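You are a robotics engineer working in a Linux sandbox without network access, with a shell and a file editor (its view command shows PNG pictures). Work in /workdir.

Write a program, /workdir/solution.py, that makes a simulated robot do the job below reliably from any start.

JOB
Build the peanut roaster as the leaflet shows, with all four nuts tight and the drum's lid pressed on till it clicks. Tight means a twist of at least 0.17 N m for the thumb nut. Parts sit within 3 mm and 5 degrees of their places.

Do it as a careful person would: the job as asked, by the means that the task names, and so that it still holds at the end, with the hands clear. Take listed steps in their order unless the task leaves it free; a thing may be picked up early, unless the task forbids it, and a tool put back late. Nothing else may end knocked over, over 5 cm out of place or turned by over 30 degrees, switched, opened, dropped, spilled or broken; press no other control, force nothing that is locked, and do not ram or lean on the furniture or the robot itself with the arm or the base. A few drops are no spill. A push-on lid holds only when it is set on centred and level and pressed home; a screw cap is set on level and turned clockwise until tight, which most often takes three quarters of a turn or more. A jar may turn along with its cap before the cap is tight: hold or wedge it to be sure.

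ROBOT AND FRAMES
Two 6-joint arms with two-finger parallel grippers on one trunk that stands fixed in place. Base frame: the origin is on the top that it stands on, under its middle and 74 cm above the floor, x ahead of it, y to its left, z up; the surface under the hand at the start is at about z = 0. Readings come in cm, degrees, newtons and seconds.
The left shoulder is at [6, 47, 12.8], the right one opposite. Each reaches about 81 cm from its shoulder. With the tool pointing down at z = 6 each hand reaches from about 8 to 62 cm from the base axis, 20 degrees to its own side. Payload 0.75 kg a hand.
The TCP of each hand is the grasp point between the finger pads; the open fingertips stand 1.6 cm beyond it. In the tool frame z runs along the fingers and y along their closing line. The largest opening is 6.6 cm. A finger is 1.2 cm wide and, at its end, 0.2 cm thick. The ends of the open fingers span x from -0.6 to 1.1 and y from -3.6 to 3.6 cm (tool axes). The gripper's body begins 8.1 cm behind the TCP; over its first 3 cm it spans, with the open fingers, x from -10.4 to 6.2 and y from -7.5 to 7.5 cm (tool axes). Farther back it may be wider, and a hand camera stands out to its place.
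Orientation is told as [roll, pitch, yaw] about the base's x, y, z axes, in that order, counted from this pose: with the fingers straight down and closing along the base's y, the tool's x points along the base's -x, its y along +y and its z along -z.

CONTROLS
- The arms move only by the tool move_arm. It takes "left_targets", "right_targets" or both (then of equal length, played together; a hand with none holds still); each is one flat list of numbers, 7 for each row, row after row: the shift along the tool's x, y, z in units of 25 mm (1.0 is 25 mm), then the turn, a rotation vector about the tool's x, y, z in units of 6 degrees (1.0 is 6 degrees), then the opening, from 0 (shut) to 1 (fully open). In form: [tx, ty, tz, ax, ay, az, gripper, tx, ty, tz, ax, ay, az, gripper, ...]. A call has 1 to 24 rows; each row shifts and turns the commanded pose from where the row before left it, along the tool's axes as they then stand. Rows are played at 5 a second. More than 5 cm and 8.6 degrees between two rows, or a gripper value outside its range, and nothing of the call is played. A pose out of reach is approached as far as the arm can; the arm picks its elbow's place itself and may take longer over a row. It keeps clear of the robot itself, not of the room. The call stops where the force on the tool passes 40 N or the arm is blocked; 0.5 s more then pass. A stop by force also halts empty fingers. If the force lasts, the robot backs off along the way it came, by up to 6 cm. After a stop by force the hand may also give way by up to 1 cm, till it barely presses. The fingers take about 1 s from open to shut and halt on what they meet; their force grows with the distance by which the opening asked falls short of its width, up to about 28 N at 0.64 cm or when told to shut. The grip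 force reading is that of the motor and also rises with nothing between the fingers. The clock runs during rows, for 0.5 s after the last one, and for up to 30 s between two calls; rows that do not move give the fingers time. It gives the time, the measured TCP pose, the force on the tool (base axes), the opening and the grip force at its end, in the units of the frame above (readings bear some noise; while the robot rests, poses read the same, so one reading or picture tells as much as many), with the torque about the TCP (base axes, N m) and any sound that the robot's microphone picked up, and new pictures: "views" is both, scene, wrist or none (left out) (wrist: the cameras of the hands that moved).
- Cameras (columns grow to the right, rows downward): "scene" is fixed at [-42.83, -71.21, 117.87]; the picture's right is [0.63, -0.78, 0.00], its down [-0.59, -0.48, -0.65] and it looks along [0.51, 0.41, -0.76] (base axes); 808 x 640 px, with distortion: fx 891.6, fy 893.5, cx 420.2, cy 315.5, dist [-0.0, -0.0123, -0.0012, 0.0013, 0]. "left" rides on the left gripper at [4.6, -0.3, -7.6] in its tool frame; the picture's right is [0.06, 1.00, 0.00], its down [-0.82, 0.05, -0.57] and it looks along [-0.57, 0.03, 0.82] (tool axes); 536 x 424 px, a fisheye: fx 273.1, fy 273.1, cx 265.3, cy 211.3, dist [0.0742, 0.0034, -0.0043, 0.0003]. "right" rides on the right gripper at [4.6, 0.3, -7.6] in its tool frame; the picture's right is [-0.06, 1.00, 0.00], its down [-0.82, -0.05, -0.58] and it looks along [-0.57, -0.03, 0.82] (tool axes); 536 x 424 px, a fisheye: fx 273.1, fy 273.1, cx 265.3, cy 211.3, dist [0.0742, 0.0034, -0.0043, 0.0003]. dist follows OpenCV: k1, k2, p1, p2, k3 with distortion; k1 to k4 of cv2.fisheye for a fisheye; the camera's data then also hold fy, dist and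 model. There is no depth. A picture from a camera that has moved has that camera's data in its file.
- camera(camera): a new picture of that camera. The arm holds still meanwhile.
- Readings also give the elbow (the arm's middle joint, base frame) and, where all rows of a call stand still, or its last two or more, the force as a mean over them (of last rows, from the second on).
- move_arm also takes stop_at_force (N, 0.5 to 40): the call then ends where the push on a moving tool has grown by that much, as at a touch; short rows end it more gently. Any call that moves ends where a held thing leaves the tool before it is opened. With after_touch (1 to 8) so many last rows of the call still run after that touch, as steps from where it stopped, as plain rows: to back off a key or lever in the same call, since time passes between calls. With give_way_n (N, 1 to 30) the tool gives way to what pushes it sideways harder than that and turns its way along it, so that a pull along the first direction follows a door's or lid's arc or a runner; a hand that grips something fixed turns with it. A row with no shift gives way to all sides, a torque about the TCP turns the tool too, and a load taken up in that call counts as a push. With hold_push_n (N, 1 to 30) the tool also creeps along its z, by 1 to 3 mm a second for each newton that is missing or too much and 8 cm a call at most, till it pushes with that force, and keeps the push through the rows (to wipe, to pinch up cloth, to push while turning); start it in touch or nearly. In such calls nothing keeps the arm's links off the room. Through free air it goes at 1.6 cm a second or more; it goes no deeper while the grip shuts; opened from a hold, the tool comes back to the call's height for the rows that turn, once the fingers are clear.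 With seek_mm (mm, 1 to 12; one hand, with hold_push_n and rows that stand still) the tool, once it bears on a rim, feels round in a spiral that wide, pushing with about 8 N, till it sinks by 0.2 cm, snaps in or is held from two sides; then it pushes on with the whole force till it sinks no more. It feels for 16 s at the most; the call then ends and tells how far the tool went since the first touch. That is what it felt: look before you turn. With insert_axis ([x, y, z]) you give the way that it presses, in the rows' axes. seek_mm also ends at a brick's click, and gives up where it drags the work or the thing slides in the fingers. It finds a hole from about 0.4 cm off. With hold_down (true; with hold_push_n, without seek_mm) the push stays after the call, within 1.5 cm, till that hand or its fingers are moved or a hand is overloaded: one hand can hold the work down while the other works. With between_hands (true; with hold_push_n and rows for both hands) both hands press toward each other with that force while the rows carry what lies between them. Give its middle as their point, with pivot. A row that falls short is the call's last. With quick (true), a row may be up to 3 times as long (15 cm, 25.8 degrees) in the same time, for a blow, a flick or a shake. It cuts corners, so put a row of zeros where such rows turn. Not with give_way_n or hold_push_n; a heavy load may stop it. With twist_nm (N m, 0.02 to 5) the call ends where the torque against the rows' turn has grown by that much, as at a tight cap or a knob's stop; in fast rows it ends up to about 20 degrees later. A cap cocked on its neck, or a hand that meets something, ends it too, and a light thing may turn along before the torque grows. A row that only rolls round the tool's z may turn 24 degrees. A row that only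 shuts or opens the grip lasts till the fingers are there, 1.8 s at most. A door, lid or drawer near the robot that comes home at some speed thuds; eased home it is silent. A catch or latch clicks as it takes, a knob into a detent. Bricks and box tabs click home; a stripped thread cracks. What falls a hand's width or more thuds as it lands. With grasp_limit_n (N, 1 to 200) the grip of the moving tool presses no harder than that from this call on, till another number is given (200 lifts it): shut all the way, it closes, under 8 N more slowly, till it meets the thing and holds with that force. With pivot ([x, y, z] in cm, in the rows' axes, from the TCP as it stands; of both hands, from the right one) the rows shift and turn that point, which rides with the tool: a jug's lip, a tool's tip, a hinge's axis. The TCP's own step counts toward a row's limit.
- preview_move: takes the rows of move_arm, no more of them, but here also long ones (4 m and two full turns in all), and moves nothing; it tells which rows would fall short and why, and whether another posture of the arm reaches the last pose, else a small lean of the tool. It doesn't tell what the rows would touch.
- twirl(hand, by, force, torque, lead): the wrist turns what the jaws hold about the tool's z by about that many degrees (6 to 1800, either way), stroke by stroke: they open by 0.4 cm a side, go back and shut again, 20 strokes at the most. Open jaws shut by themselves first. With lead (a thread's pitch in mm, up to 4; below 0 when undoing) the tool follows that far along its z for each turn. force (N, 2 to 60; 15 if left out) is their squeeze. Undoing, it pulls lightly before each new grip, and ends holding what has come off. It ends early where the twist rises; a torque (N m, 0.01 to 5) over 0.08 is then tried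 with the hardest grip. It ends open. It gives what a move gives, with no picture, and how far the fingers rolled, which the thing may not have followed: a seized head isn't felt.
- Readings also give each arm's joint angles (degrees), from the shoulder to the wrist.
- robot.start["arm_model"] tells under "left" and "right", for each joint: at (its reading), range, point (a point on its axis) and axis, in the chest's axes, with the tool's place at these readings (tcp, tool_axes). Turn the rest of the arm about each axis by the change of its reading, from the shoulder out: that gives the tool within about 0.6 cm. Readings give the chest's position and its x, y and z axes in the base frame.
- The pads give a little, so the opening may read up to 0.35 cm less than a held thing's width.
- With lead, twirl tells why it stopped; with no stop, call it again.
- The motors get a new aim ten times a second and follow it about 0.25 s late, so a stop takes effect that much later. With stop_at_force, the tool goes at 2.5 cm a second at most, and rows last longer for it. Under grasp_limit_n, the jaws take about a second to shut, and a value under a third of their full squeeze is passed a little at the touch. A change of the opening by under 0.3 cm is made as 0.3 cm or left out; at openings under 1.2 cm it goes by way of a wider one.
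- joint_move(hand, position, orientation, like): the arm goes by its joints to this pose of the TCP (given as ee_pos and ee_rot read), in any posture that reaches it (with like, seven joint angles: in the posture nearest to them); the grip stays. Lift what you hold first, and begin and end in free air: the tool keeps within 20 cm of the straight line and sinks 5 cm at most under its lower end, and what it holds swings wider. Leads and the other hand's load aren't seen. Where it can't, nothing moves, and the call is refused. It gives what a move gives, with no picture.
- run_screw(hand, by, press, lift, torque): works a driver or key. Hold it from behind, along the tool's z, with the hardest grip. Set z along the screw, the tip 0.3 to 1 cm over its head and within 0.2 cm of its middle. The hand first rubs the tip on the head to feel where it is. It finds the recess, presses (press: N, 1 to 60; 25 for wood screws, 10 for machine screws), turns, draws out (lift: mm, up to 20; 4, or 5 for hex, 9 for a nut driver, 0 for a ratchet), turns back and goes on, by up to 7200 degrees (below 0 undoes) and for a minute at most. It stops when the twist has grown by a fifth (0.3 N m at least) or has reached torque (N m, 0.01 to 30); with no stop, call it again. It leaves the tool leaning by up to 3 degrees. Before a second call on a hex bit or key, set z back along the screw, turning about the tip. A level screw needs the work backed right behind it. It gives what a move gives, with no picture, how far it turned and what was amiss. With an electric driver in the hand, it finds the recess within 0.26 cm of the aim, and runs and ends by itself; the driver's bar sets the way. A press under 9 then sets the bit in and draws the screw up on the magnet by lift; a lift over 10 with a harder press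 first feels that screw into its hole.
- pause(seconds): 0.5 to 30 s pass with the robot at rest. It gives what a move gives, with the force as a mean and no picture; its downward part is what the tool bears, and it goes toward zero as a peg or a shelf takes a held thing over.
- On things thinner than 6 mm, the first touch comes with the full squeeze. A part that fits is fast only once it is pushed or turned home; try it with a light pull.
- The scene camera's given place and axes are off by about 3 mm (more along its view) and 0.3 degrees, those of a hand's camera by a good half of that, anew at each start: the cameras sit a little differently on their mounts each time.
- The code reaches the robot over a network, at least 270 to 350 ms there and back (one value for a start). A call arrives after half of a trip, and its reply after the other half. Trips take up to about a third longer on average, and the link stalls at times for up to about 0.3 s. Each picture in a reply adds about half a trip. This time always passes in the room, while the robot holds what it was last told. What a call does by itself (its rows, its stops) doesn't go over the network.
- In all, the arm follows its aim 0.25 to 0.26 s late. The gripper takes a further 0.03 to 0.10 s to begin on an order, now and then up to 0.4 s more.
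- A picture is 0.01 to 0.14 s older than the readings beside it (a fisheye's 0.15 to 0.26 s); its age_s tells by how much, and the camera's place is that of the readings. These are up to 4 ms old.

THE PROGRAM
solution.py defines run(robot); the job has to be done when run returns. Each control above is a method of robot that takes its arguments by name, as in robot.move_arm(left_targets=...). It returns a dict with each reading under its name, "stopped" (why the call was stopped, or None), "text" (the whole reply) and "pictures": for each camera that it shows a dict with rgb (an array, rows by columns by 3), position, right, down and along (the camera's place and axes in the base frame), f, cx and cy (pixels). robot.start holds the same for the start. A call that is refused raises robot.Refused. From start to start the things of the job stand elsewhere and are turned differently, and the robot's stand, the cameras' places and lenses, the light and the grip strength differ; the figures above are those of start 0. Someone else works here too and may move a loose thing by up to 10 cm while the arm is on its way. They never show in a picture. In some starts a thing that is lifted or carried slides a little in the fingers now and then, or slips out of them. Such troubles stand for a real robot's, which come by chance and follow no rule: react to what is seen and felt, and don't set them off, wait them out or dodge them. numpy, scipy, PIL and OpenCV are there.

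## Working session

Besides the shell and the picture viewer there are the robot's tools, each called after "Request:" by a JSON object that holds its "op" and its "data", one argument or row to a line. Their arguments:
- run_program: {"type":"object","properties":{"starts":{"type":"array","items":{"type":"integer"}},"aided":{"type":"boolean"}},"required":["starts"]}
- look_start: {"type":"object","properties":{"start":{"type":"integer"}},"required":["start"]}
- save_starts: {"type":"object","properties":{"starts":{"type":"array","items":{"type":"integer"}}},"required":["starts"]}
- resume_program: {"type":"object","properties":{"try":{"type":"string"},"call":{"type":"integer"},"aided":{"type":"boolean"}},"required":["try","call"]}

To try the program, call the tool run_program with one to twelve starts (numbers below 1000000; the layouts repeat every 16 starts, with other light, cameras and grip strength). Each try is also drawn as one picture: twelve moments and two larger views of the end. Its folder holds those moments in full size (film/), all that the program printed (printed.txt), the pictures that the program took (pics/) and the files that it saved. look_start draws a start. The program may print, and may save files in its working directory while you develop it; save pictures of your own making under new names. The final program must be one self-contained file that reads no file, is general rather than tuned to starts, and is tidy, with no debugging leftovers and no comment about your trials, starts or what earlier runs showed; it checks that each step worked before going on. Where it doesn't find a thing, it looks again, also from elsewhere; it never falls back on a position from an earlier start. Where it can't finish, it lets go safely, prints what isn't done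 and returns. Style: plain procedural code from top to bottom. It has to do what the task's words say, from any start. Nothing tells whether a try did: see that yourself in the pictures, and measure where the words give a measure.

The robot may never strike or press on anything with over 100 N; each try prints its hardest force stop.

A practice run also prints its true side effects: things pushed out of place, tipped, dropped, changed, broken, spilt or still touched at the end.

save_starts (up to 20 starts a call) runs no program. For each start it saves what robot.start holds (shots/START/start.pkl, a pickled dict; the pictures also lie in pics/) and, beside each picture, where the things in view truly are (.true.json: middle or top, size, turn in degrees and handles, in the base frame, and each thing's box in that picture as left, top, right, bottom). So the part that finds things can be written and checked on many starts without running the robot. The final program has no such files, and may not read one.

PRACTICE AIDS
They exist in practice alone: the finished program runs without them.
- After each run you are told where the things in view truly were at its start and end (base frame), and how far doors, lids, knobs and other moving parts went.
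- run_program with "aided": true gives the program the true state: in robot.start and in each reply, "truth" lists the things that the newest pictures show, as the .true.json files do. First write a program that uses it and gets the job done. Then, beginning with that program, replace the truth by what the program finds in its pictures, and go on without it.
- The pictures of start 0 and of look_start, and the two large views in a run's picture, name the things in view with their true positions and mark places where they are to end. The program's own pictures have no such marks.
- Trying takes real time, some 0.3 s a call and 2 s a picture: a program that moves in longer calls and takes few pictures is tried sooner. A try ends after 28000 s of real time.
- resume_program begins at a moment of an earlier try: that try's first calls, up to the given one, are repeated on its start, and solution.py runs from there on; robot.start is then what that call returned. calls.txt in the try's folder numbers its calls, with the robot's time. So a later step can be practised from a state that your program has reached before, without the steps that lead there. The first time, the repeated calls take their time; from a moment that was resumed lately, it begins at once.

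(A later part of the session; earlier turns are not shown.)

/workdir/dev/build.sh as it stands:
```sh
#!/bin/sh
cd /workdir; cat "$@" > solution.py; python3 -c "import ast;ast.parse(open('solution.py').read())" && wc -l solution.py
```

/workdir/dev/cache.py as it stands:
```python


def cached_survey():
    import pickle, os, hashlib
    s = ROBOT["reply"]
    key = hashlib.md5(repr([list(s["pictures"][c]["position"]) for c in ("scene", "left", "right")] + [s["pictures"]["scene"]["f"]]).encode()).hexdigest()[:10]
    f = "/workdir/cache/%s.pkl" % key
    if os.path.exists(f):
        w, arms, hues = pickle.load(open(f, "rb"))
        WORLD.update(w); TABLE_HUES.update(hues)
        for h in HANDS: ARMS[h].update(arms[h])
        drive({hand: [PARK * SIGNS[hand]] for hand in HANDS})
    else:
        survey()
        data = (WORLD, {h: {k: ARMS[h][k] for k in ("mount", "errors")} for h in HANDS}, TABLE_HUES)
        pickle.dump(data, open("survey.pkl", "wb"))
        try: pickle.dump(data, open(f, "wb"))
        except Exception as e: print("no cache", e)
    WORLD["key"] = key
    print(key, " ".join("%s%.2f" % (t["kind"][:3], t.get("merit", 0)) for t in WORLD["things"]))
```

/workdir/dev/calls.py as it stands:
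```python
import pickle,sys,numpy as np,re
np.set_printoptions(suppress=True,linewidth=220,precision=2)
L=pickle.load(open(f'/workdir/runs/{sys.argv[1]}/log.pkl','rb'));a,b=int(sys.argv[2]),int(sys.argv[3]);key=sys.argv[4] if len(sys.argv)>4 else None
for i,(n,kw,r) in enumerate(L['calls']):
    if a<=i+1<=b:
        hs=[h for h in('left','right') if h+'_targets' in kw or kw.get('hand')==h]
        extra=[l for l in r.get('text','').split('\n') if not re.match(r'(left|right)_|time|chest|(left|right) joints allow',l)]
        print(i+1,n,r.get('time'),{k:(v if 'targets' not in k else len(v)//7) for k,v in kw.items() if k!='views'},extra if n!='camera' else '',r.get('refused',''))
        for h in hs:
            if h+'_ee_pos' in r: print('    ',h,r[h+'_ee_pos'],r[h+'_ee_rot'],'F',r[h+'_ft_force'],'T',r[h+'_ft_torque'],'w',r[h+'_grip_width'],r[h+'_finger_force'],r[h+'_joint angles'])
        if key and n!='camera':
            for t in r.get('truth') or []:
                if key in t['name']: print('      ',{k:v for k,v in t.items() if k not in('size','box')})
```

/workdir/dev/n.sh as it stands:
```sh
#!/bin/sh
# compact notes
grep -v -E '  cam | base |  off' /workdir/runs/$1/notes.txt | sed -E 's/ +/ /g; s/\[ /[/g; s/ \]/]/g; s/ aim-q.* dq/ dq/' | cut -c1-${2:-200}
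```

```bash
cd /workdir && dev/n.sh 019_start2 200 | awk '/PICK short/{f=1} f' | head -14; python dev/calls.py 019_start2 212 219 | cut -c1-200; dev/n.sh 019_start1 200 | awk '/PICK short/{f=1} f' | head -14
```

```text
[201 348s] PICK short right [42.6 -25.19 1.08] 8.97 handover
[203 353s] look short merit 1.01 0.69 moved [0.02 -0.01 -0.01 -0.25 -0.42 -0.04]
[206 357s] look short merit 0.89 0.63 moved [-0.04 0.02 0.02 0.02 0.19 -0.01]
[206 357s] reach short [0.05 -0.01 -0.01 -0.11 -0.19 -0.15] [-0.7, -0.3, 0.9]
[207 359s] shut short 0.22 21.80
[210 364s] held short 0.63 738 grip change [-0.15 -0. 0.23 -0.07 2.38 0.26]
[213 374s] look short merit 0.87 0.64 moved [-0.02 -0.07 0.26 -0.42 0.15 -0.44]
[216 379s] look short merit 0.86 0.62 moved [0.1 0.02 -0.06 0.38 0.13 0.47]
[216 379s] reach short [0.04 0.04 -0.21 -0.61 0.34 0.63] [0.7, -0.9, 1.6]
[217 381s] shut short 0.22 21.90
[219 384s] TROUBLE no free way for the right arm
[219 384s] TROUBLE no free way for the right arm
[219 384s] TROUBLE no free way for the right arm
[219 384s] TROUBLE no free way for the right arm
212 move_arm 374.4 {'left_targets': 14} [] 
     left [29.37, 4.7, 34.09] [-15.0, 29.0, 84.6] F [3.5, -5.5, 3.2] T [-0.03, 0.03, 0.03] w 6.6 0.2 [59.5, 6.0, 0.0, 66.7, 3.9, 75.2, 148.0]
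213 camera None {'camera': 'left'}  
214 move_arm 376.8 {'left_targets': 5} [] 
     left [29.64, 3.02, 31.13] [-14.4, 28.8, 83.5] F [0.7, -1.0, 2.9] T [0.06, 0.04, 0.02] w 2.27 0.1 [59.9, 8.2, 0.0, 69.5, 4.8, 70.8, 146.8]
215 move_arm 378.6 {'left_targets': 4} [] 
     left [29.92, 1.4, 28.32] [-13.9, 28.1, 82.8] F [0.7, -0.9, 1.6] T [0.01, -0.01, -0.01] w 2.27 0.1 [60.5, 11.1, 0.0, 70.7, 5.1, 67.6, 146.0]
216 camera None {'camera': 'left'}  
217 move_arm 380.6 {'left_targets': 1} [] 
     left [29.96, 1.41, 28.27] [-13.8, 28.1, 83.0] F [-0.9, 0.9, 2.3] T [-0.08, 0.02, 0.05] w 0.22 21.9 [60.5, 11.1, 0.0, 70.7, 5.0, 67.5, 146.2]
218 move_arm 381.8 {'right_targets': 1} [] 
     right [30.23, -2.75, 28.28] [10.4, 26.2, -82.1] F [2.6, 2.8, 0.3] T [-0.02, -0.01, 0.03] w 1.82 0.1 [58.2, 11.5, 0.0, 69.2, 8.3, 72.5, 142.1]
219 move_arm 383.6 {'right_targets': 5} [] 
     right [29.75, -5.23, 33.75] [11.5, 26.8, -81.9] F [-0.3, 0.5, -2.4] T [0.04, -0.06, 0.02] w 1.82 0.0 [57.0, 8.4, 0.0, 62.9, 8.2, 80.8, 142.3]
[218 397s] PICK short right [42.66 -25.28 0.99] 8.89 handover
[220 403s] look short merit 0.96 0.66 moved [0.07 0.09 -0.01 -0.87 -0.86 -0.01]
[223 407s] look short merit 0.83 0.61 moved [-0.05 0.08 -0.01 0.77 0.29 -0.03]
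[223 407s] reach short [0.07 0.03 -0.15 0.64 -0.63 0.34] [0.6, 1.0, 1.7]
[224 409s] shut short 0.21 24.50
[227 414s] held short 0.66 787 grip change [-0.3 0. 0.36 0.91 4.24 1.01]
[230 424s] look short merit 0.87 0.63 moved [-0.02 0.01 0.32 0.82 -0.82 0.69]
[233 428s] look short merit 0.85 0.60 moved [0.02 0.01 -0.04 0.76 0.13 -0.48]
[233 428s] reach short [-0.05 -0.17 -0.29 -0.2 0.64 -0.88] [1.3, -0.8, 2.0]
[236 432s] look short merit 0.87 0.59 moved [0.03 0.01 -0.04 -0.15 -0.05 0.03]
[236 432s] reach short [0.09 0.03 -0.13 0.11 -0.21 0.4] [-0.3, -0.8, 2.3]
[237 434s] shut short 0.21 24.30
[239 437s] TROUBLE no free way for the right arm
[239 437s] TROUBLE no free way for the right arm
```

View /workdir/runs/019_start2/film.png

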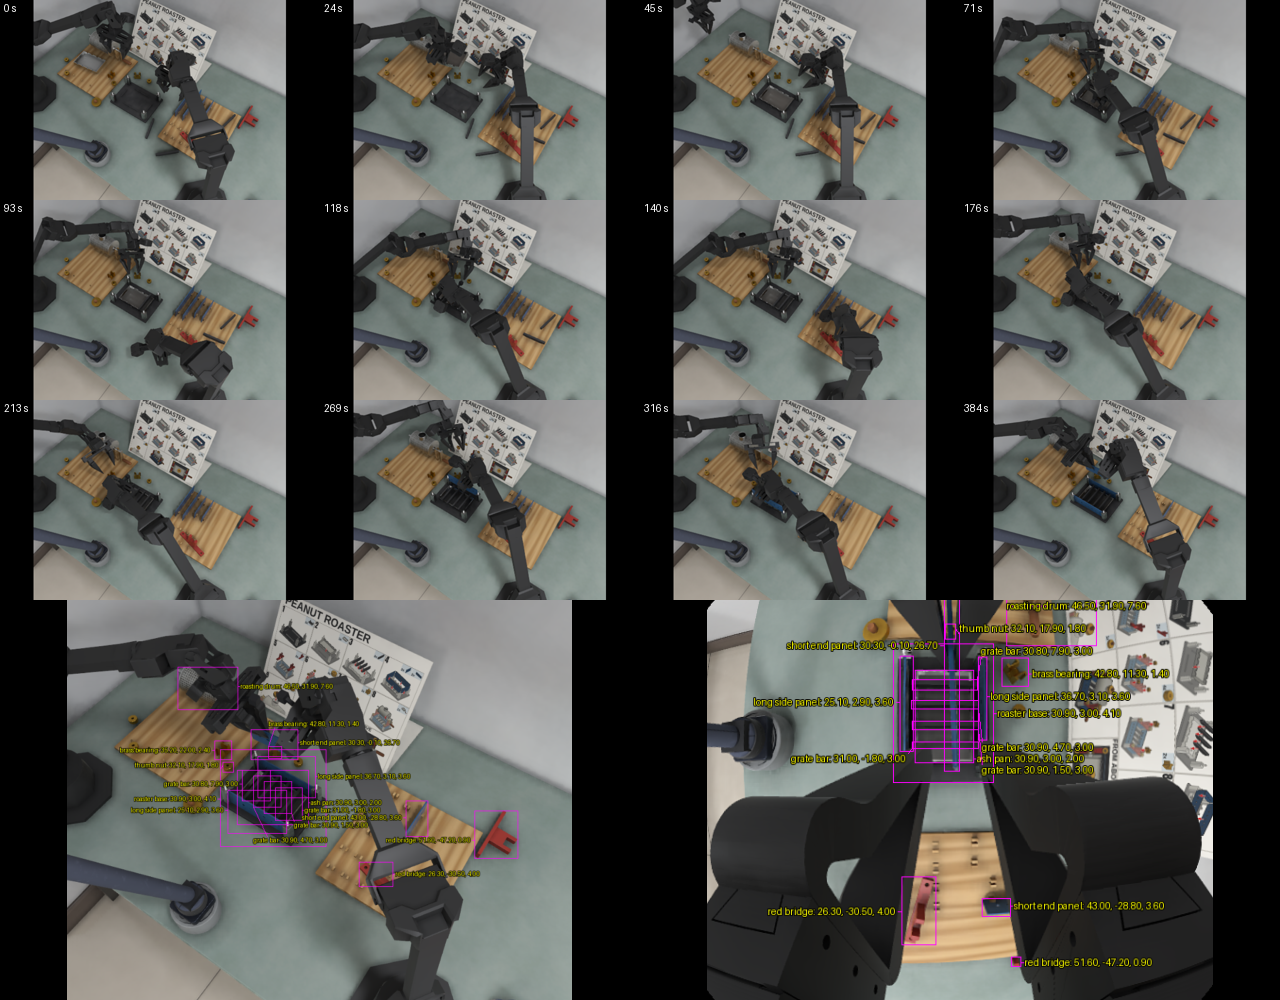

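```bash
cd /workdir && python - <<'EOF'
import pickle,glob,numpy as np
np.set_printoptions(suppress=True,linewidth=220,precision=1)
tot={}
for f in sorted(glob.glob('runs/*/log.pkl')):
    L=pickle.load(open(f,'rb'))
    if not isinstance(L,dict) or 'calls' not in L: continue
    run=f.split('/')[1];st=int(run.split('start')[1]);tot.setdefault(st,[0,0]);tot[st][0]+=sum(' shut ' in n for n in L.get('notes',[]))
    last=None
    for i,c in enumerate(L['calls']):
        n,kw,r=c[:3]
        if 'time' not in r: continue
        if r.get('stopped') and 'left the tool' in r['stopped']:
            h='left' if '(left' in r['stopped'] else 'right'
            j=i-1
            while j>0 and not('time' in L['calls'][j][2] and L['calls'][j][2][h+'_finger_force']<10): j-=1
            shut=[c[2] for c in L['calls'][j+1:i] if 'time' in c[2]]
            if not shut: continue
            tot[st][1]+=1
            print(run,i+1,r['stopped'][11:17],'of',len(kw[h+'_targets'])//7,'calls since shut',len(shut),'dt %.1f'%(r['time']-shut[0]['time']),'w',shut[0][h+'_grip_width'],'from',shut[0][h+'_ee_pos'],'at',r[h+'_ee_pos'],[l for l in r['text'].split('\n') if 'heard' in l])
print(tot)
EOF
```

```text
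009_start4 11 row 5  of 15 calls since shut 3 dt 8.9 w 0.25 from [30.83, 38.59, 3.18] at [32.23, 35.64, 22.03] []
010_start0 71 row 5  of 5 calls since shut 1 dt 2.5 w 0.21 from [44.85, -29.64, 5.27] at [44.98, -29.62, 11.71] []
016_start4 30 row 5  of 5 calls since shut 1 dt 2.4 w 1.33 from [48.76, -38.07, 4.25] at [49.06, -37.98, 10.7] []
019_start0 309 row 8  of 14 calls since shut 3 dt 9.9 w 1.32 from [28.92, -55.23, 3.37] at [39.17, -33.79, 14.67] []
019_start0 327 row 7  of 9 calls since shut 4 dt 10.9 w 1.32 from [38.64, -41.76, 4.37] at [36.17, -18.15, 14.8] []
019_start0 650 row 6  of 6 calls since shut 1 dt 2.5 w 2.25 from [38.4, 9.39, 2.03] at [38.6, 9.17, 9.78] []
019_start4 133 row 5  of 5 calls since shut 1 dt 2.5 w 0.22 from [38.66, -16.98, 5.48] at [38.63, -16.74, 12.01] []
{0: [37, 4], 1: [20, 0], 10: [0, 0], 11: [0, 0], 2: [19, 0], 3: [0, 0], 4: [20, 3], 5: [0, 0], 6: [0, 0], 7: [0, 0], 8: [0, 0], 9: [0, 0]}
```

View /workdir/runs/019_start0/film.png

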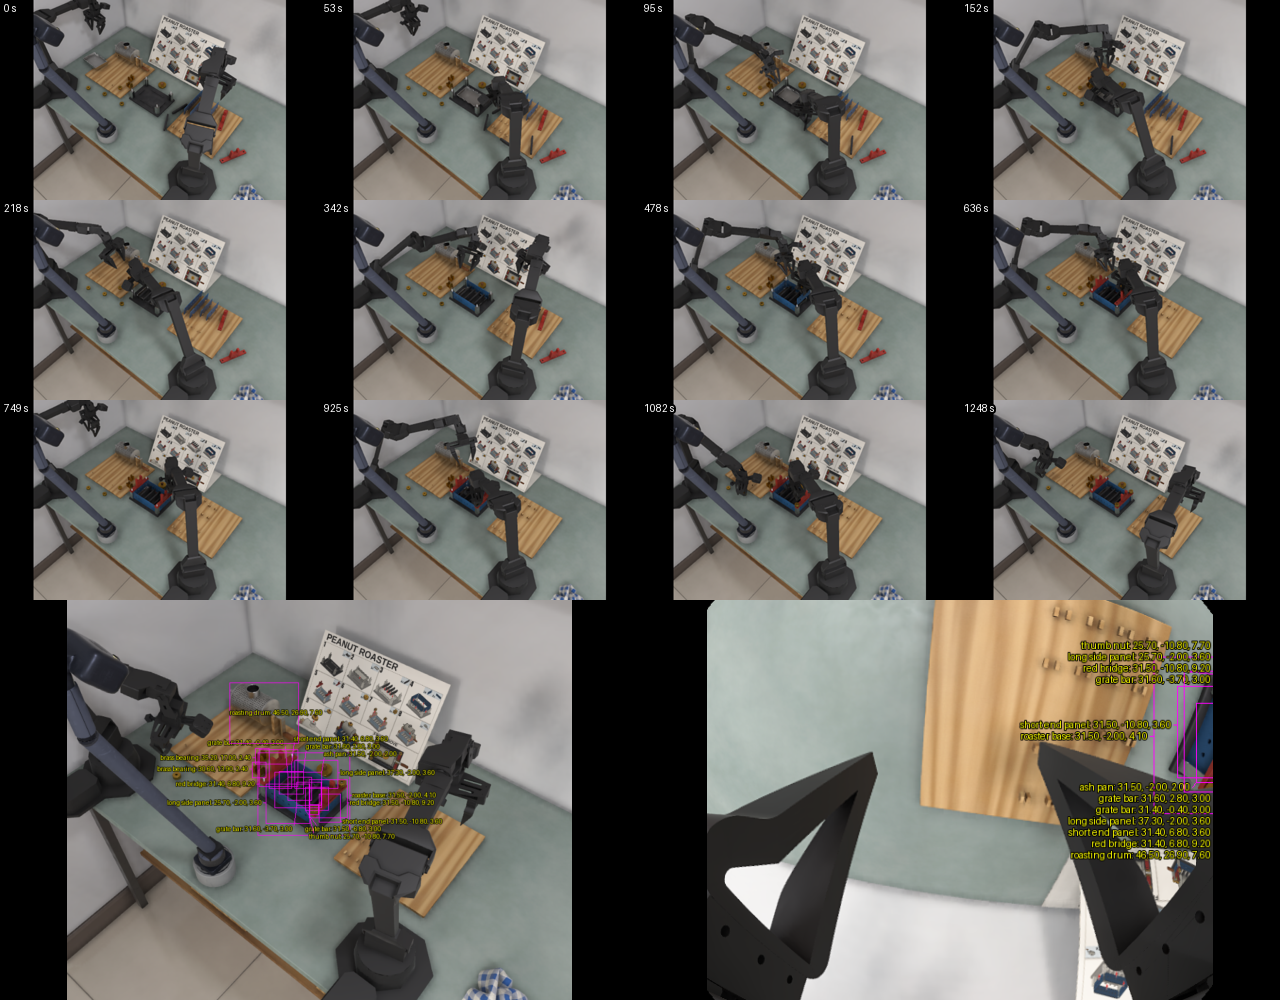

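```bash
cd /workdir && python dev/calls.py 019_start0 655 662 | cut -c1-250 | grep -v camera; dev/n.sh 019_start0 150 | awk '/^\[572 /{f=1} /^\[640 /{f=0} f' | sed -E 's/ dq.*//' | head -60
```

```text
656 move_arm 1209.9 {'left_targets': 19} [] 
     left [40.67, 8.55, 16.84] [4.8, 14.7, 73.4] F [5.9, -5.9, 0.3] T [0.04, 0.08, -0.02] w 6.54 0.1 [42.1, 31.8, 0.0, 56.5, 15.4, 89.8, 115.0]
659 move_arm 1217.0 {'left_targets': 18} ['the left upper arm leant on something, up to 40 N', 'hardest press of base, trunk or arm so far: 38 N', 'stops so far: 1', 'stopped in row 17 (left hand): the arm was blocked (upper arm on something outside)
     left [17.61, 25.41, 19.4] [-0.1, -1.8, -39.2] F [-1.5, 0.7, -1.3] T [0.12, 0.02, 0.02] w 6.54 0.0 [62.3, -22.3, 0.0, 118.9, -0.7, 81.7, 23.1]
660 joint_move 1218.8 {'hand': 'left', 'position': [17.675706715135757, 25.28965372852325, 19.79517948213784], 'like': [62.3, -22.3, 0.0, 118.9, -0.7, 81.7, 23.1], 'orientation': [-0.4200831465495306, -2.567479364575545, -39.18863433096897]} ['the le
     left [17.62, 25.4, 19.41] [0.0, -1.9, -39.2] F [0.7, -0.4, 0.2] T [0.03, 0.05, -0.02] w 6.54 0.2 [62.3, -22.3, 0.0, 118.9, -0.7, 81.7, 23.1]
661 move_arm 1220.1 {'left_targets': 4} ['the left upper arm leant on something, up to 45 N', 'hardest press of base, trunk or arm so far: 44 N', 'stops so far: 2', 'stopped in row 3 (left hand): the arm was blocked (upper arm on something outside); 
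     left [17.23, 26.43, 17.94] [1.3, 0.3, -43.7] F [0.5, 1.1, -2.3] T [0.07, -0.02, -0.01] w 6.54 0.0 [62.3, -22.3, 0.0, 121.7, -1.1, 81.3, 18.7]
662 joint_move 1221.9 {'hand': 'left', 'position': [17.30198052446787, 26.300931172004482, 18.312602671197578], 'like': [62.3, -22.3, 0.0, 121.7, -1.1, 81.3, 18.7], 'orientation': [1.0575501845244486, -0.453307123203246, -43.70127293503644]} ['hardes
     left [17.22, 26.42, 17.95] [1.3, 0.3, -43.7] F [-0.3, 0.1, -0.6] T [0.02, 0.05, 0.0] w 6.54 0.0 [62.3, -22.3, 0.0, 121.7, -1.1, 81.4, 18.8]
[572 1068s] CHECKPOINT ('done', 'nut')
[572 1068s] PICK nut left [16.92 20.8 -0.09] 0.64 final
[574 1072s] look nut merit 0.85 0.55 moved [0.11 -0.05 0.03 -0.42 -0.54 -0.08]
[577 1077s] look nut merit 0.83 0.50 moved [-0.05 0.04 0.05 -0.18 0.59 0.04]
[577 1077s] reach nut [-0.12 0.23 -0.27 -0.9 -0.61 -0.19] [0.8, -1.2, 2.5]
[580 1080s] look nut merit 0.83 0.50 moved [0. -0.04 0.04 -0.2 0.63 0.02]
[580 1080s] reach nut [0.04 0.13 -0.11 -0.53 -0.4 0.09] [-0.6, 0.1, 1.6]
[581 1082s] shut nut 2.13 27.70
[585 1094s] q [-53.04 32.26 64.13 0.73 81.63 -22.93]
[587 1094s] held nut 0.59 363 grip change [0.09 -0.05 -0.03 0.01 4.13 0.]
[588 1098s] q [-53.57 29.08 70.6 2.2 74.38 -23.73]
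[590 1098s] held nut 0.60 376 grip change [-0.01 -0.02 -0.03 -0.09 0.44 0.01]
[591 1103s] near [-0.12 -0. 1.26 -0.08 0.03 -0.05] [0.56 0.82 0.84 -1.3 -1.43 0.55]
[592 1105s] slide None 0.15 -> [-0.15 0.06 0.64 0.63 0.31 -0.02] F [-2.7, 4.1, -0.2]
[593 1107s] slide [0. 0.25 0.] 0.15 -> [-0.17 0.23 0.74 1.89 -0.85 -0.13] F [2.5, -6.4, 1.3]
[594 1109s] slide [0. -0.25 0.] 0.15 -> [-0.13 0.2 0.68 1.83 -1.06 0.09] F [1.5, -5.8, 5.0]
[595 1110s] slide [0.1 -0.25 0.] 0.11 -> [-0.02 0.06 0.48 1.4 -1.35 -0.01] F [-5.7, 1.7, 0.9]
[596 1112s] slide [0.1 0.25 0.] 0.11 -> [-0.09 0.12 0.44 1.75 -1.56 -0.27] F [2.3, -8.2, -0.1]
[597 1114s] slide None -0.21 -> [-0.09 0.12 0.44 1.89 -1.71 -0.15] F [-0.2, -4.6, -2.5]
[598 1115s] slide [-0.1 0.25 0.] 0.07 -> [-0.1 0.16 0.47 2.12 -1.79 0.38] F [1.4, -6.8, -5.0]
[599 1116s] slide None -0.18 -> [-0.12 0.15 0.41 2.18 -1.86 0.29] F [5.2, -12.2, 1.6]
[600 1118s] slide [-0.1 -0.25 0.] 0.07 -> [-0.1 0.14 0.28 1.97 -1.93 0.08] F [-4.5, -0.5, 2.4]
[601 1120s] slide None -0.37 -> [-0.1 0.14 0.28 1.97 -1.93 0.08] F [-4.7, 2.5, 2.6]
[602 1121s] slide [0.03 -0.25 0.] 0.03 -> [-0.09 0.14 0.28 1.97 -1.93 0.08] F [-6.5, 3.0, 8.5]
[603 1123s] slide None -0.37 -> [-0.08 0.14 0.27 1.89 -2. 0.08] F [-7.8, 5.1, 8.3]
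[604 1125s] slide [0.03 0.25 0.] 0.03 -> [-0.1 0.19 0.3 2.04 -2. 0.19] F [0.7, -6.5, -3.5]
[605 1126s] slide None -0.35 -> [-0.1 0.2 0.37 2.25 -2.22 0.13] F [-0.2, -5.1, -1.1]
[606 1128s] slide [0.2 0.25 0.] -0.01 -> [-0.07 0.19 0.39 2.44 -2.86 -0.29] F [-4.5, -1.0, -1.4]
[607 1129s] slide None -0.26 -> [-0.06 0.17 0.39 2.36 -2.93 -0.39] F [-4.2, -2.8, 1.9]
[608 1131s] slide [0.2 -0.25 0.] -0.01 -> [-0.04 0.12 0.3 2.29 -3. -0.39] F [-8.4, 1.9, 4.9]
[609 1132s] slide None -0.35 -> [-0.03 0.12 0.3 2.22 -3.07 -0.38] F [-10.9, 5.9, 6.2]
[610 1134s] slide [-0.2 -0.25 0.] -0.05 -> [-0.03 0.12 0.29 2.18 -2.87 0.19] F [-6.4, 2.3, 6.3]
[611 1135s] slide None -0.36 -> [-0.03 0.1 0.29 2.04 -2.72 0.27] F [-6.5, 2.8, 8.4]
[612 1138s] slide [-0.2 0.25 0.] -0.05 -> [-0.08 0.18 0.4 2.19 -2.15 0.42] F [1.5, -7.5, -2.3]
[613 1139s] slide None -0.25 -> [-0.09 0.19 0.48 2.26 -2.08 0.51] F [-0.5, -3.8, 0.0]
[614 1141s] TROUBLE the nut did not go in
[617 1145s] q [-53.79 28.28 69.3 2.54 75.54 -24.04]
[619 1145s] held nut 0.59 400 grip change [-0.03 -0.03 0.08 -0. 0.26 -0.]
[620 1150s] near [-0. 0.05 1.46 -0.46 -0.21 -0.06] [0.75 0.87 0.96 -1.41 -1.57 0.5]
[621 1152s] slide None 0.15 -> [-0.03 0.09 0.83 0.11 0.06 0.17] F [-1.4, 0.3, 0.4]
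[622 1153s] slide None 0.15 -> [-0.03 0.09 0.8 0.11 0.06 0.17] F [-0.1, 1.1, 1.8]
[623 1154s] slide None 0.15 -> [-0.04 0.13 0.57 0.32 0.13 0.18] F [-1.2, 1.9, -0.5]
[624 1156s] slide [0. 0.25 0.] 0.15 -> [0.09 0.68 0.61 2.08 -0.79 -0.21] F [-0.8, -1.4, 4.9]
[625 1158s] slide [0. -0.25 0.] 0.15 -> [0.64 0.69 0.35 1.81 -1.08 1.] F [-2.6, 4.1, -0.8]
[626 1159s] slide None -0.30 -> [0.78 0.55 0.3 1.39 -1.08 1.17] F [0.5, 0.9, 1.6]
[627 1162s] slide [0.1 -0.25 0.] 0.11 -> [0.88 0.07 0.21 -0.39 0. 0.73] F [2.6, 0.4, 0.2]
[628 1163s] home [0.88 0.04 0.18 -0.86 -0.81 1.16] [3.2, -1.8, 9.1] 
[632 1167s] RESULT nut 0.22 -0.38 375 [-0.02 -0.03 0.11 -1.23 -0.01 -0.04]
[632 1167s] TROUBLE the nut does not sit right
```

```bash
cd /workdir && ls && wc -l src/* dev/*.py && cat dev/mk.sh && cat dev/x7.py
```

```text
__pycache__
cache
dev
pics
runs
shots
solution.py
src
start0
viz
   234 src/a_geom.py
   110 src/b_models.py
    80 src/c_kin.py
   172 src/d_see.py
   174 src/e_move.py
    87 src/f_survey.py
   248 src/g_find.py
   348 src/h_plan.py
   403 src/i_act.py
   160 src/j_fit.py
   280 src/k_build.py
    20 dev/cache.py
    13 dev/calls.py
    47 dev/design.py
    17 dev/det.py
    25 dev/e1.py
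    49 dev/e2.py
    44 dev/e3.py
    33 dev/e4.py
    14 dev/e5.py
    74 dev/explib.py
    16 dev/k1.py
    22 dev/k2.py
    17 dev/k3.py
    35 dev/k4.py
    18 dev/k5.py
    21 dev/k6.py
    89 dev/load.py
    35 dev/logwrap.py
    20 dev/m_base.py
     9 dev/m_common.py
    36 dev/m_finger.py
    51 dev/m_parts.py
   107 dev/meas.py
    53 dev/mock.py
    29 dev/off.py
    22 dev/plan.py
    37 dev/state.py
     3 dev/sub.py
    22 dev/util.py
    63 dev/x1.py
   122 dev/x2.py
    50 dev/x3.py
    39 dev/x4.py
    12 dev/x5.py
    17 dev/x6.py
     9 dev/x7.py
    60 dev/xlib.py
  3646 total
#!/bin/sh
cd /workdir; dev/build.sh src/[a-y]_*.py dev/cache.py dev/state.py "$@" dev/logwrap.py


def run(robot):
    begin(robot)
    for kind, seat in seats_in_order():
        mount(kind, seat)
        checkpoint(("done", kind))
    for hand in HANDS:
        travel(hand, PARK * SIGNS[hand])
```

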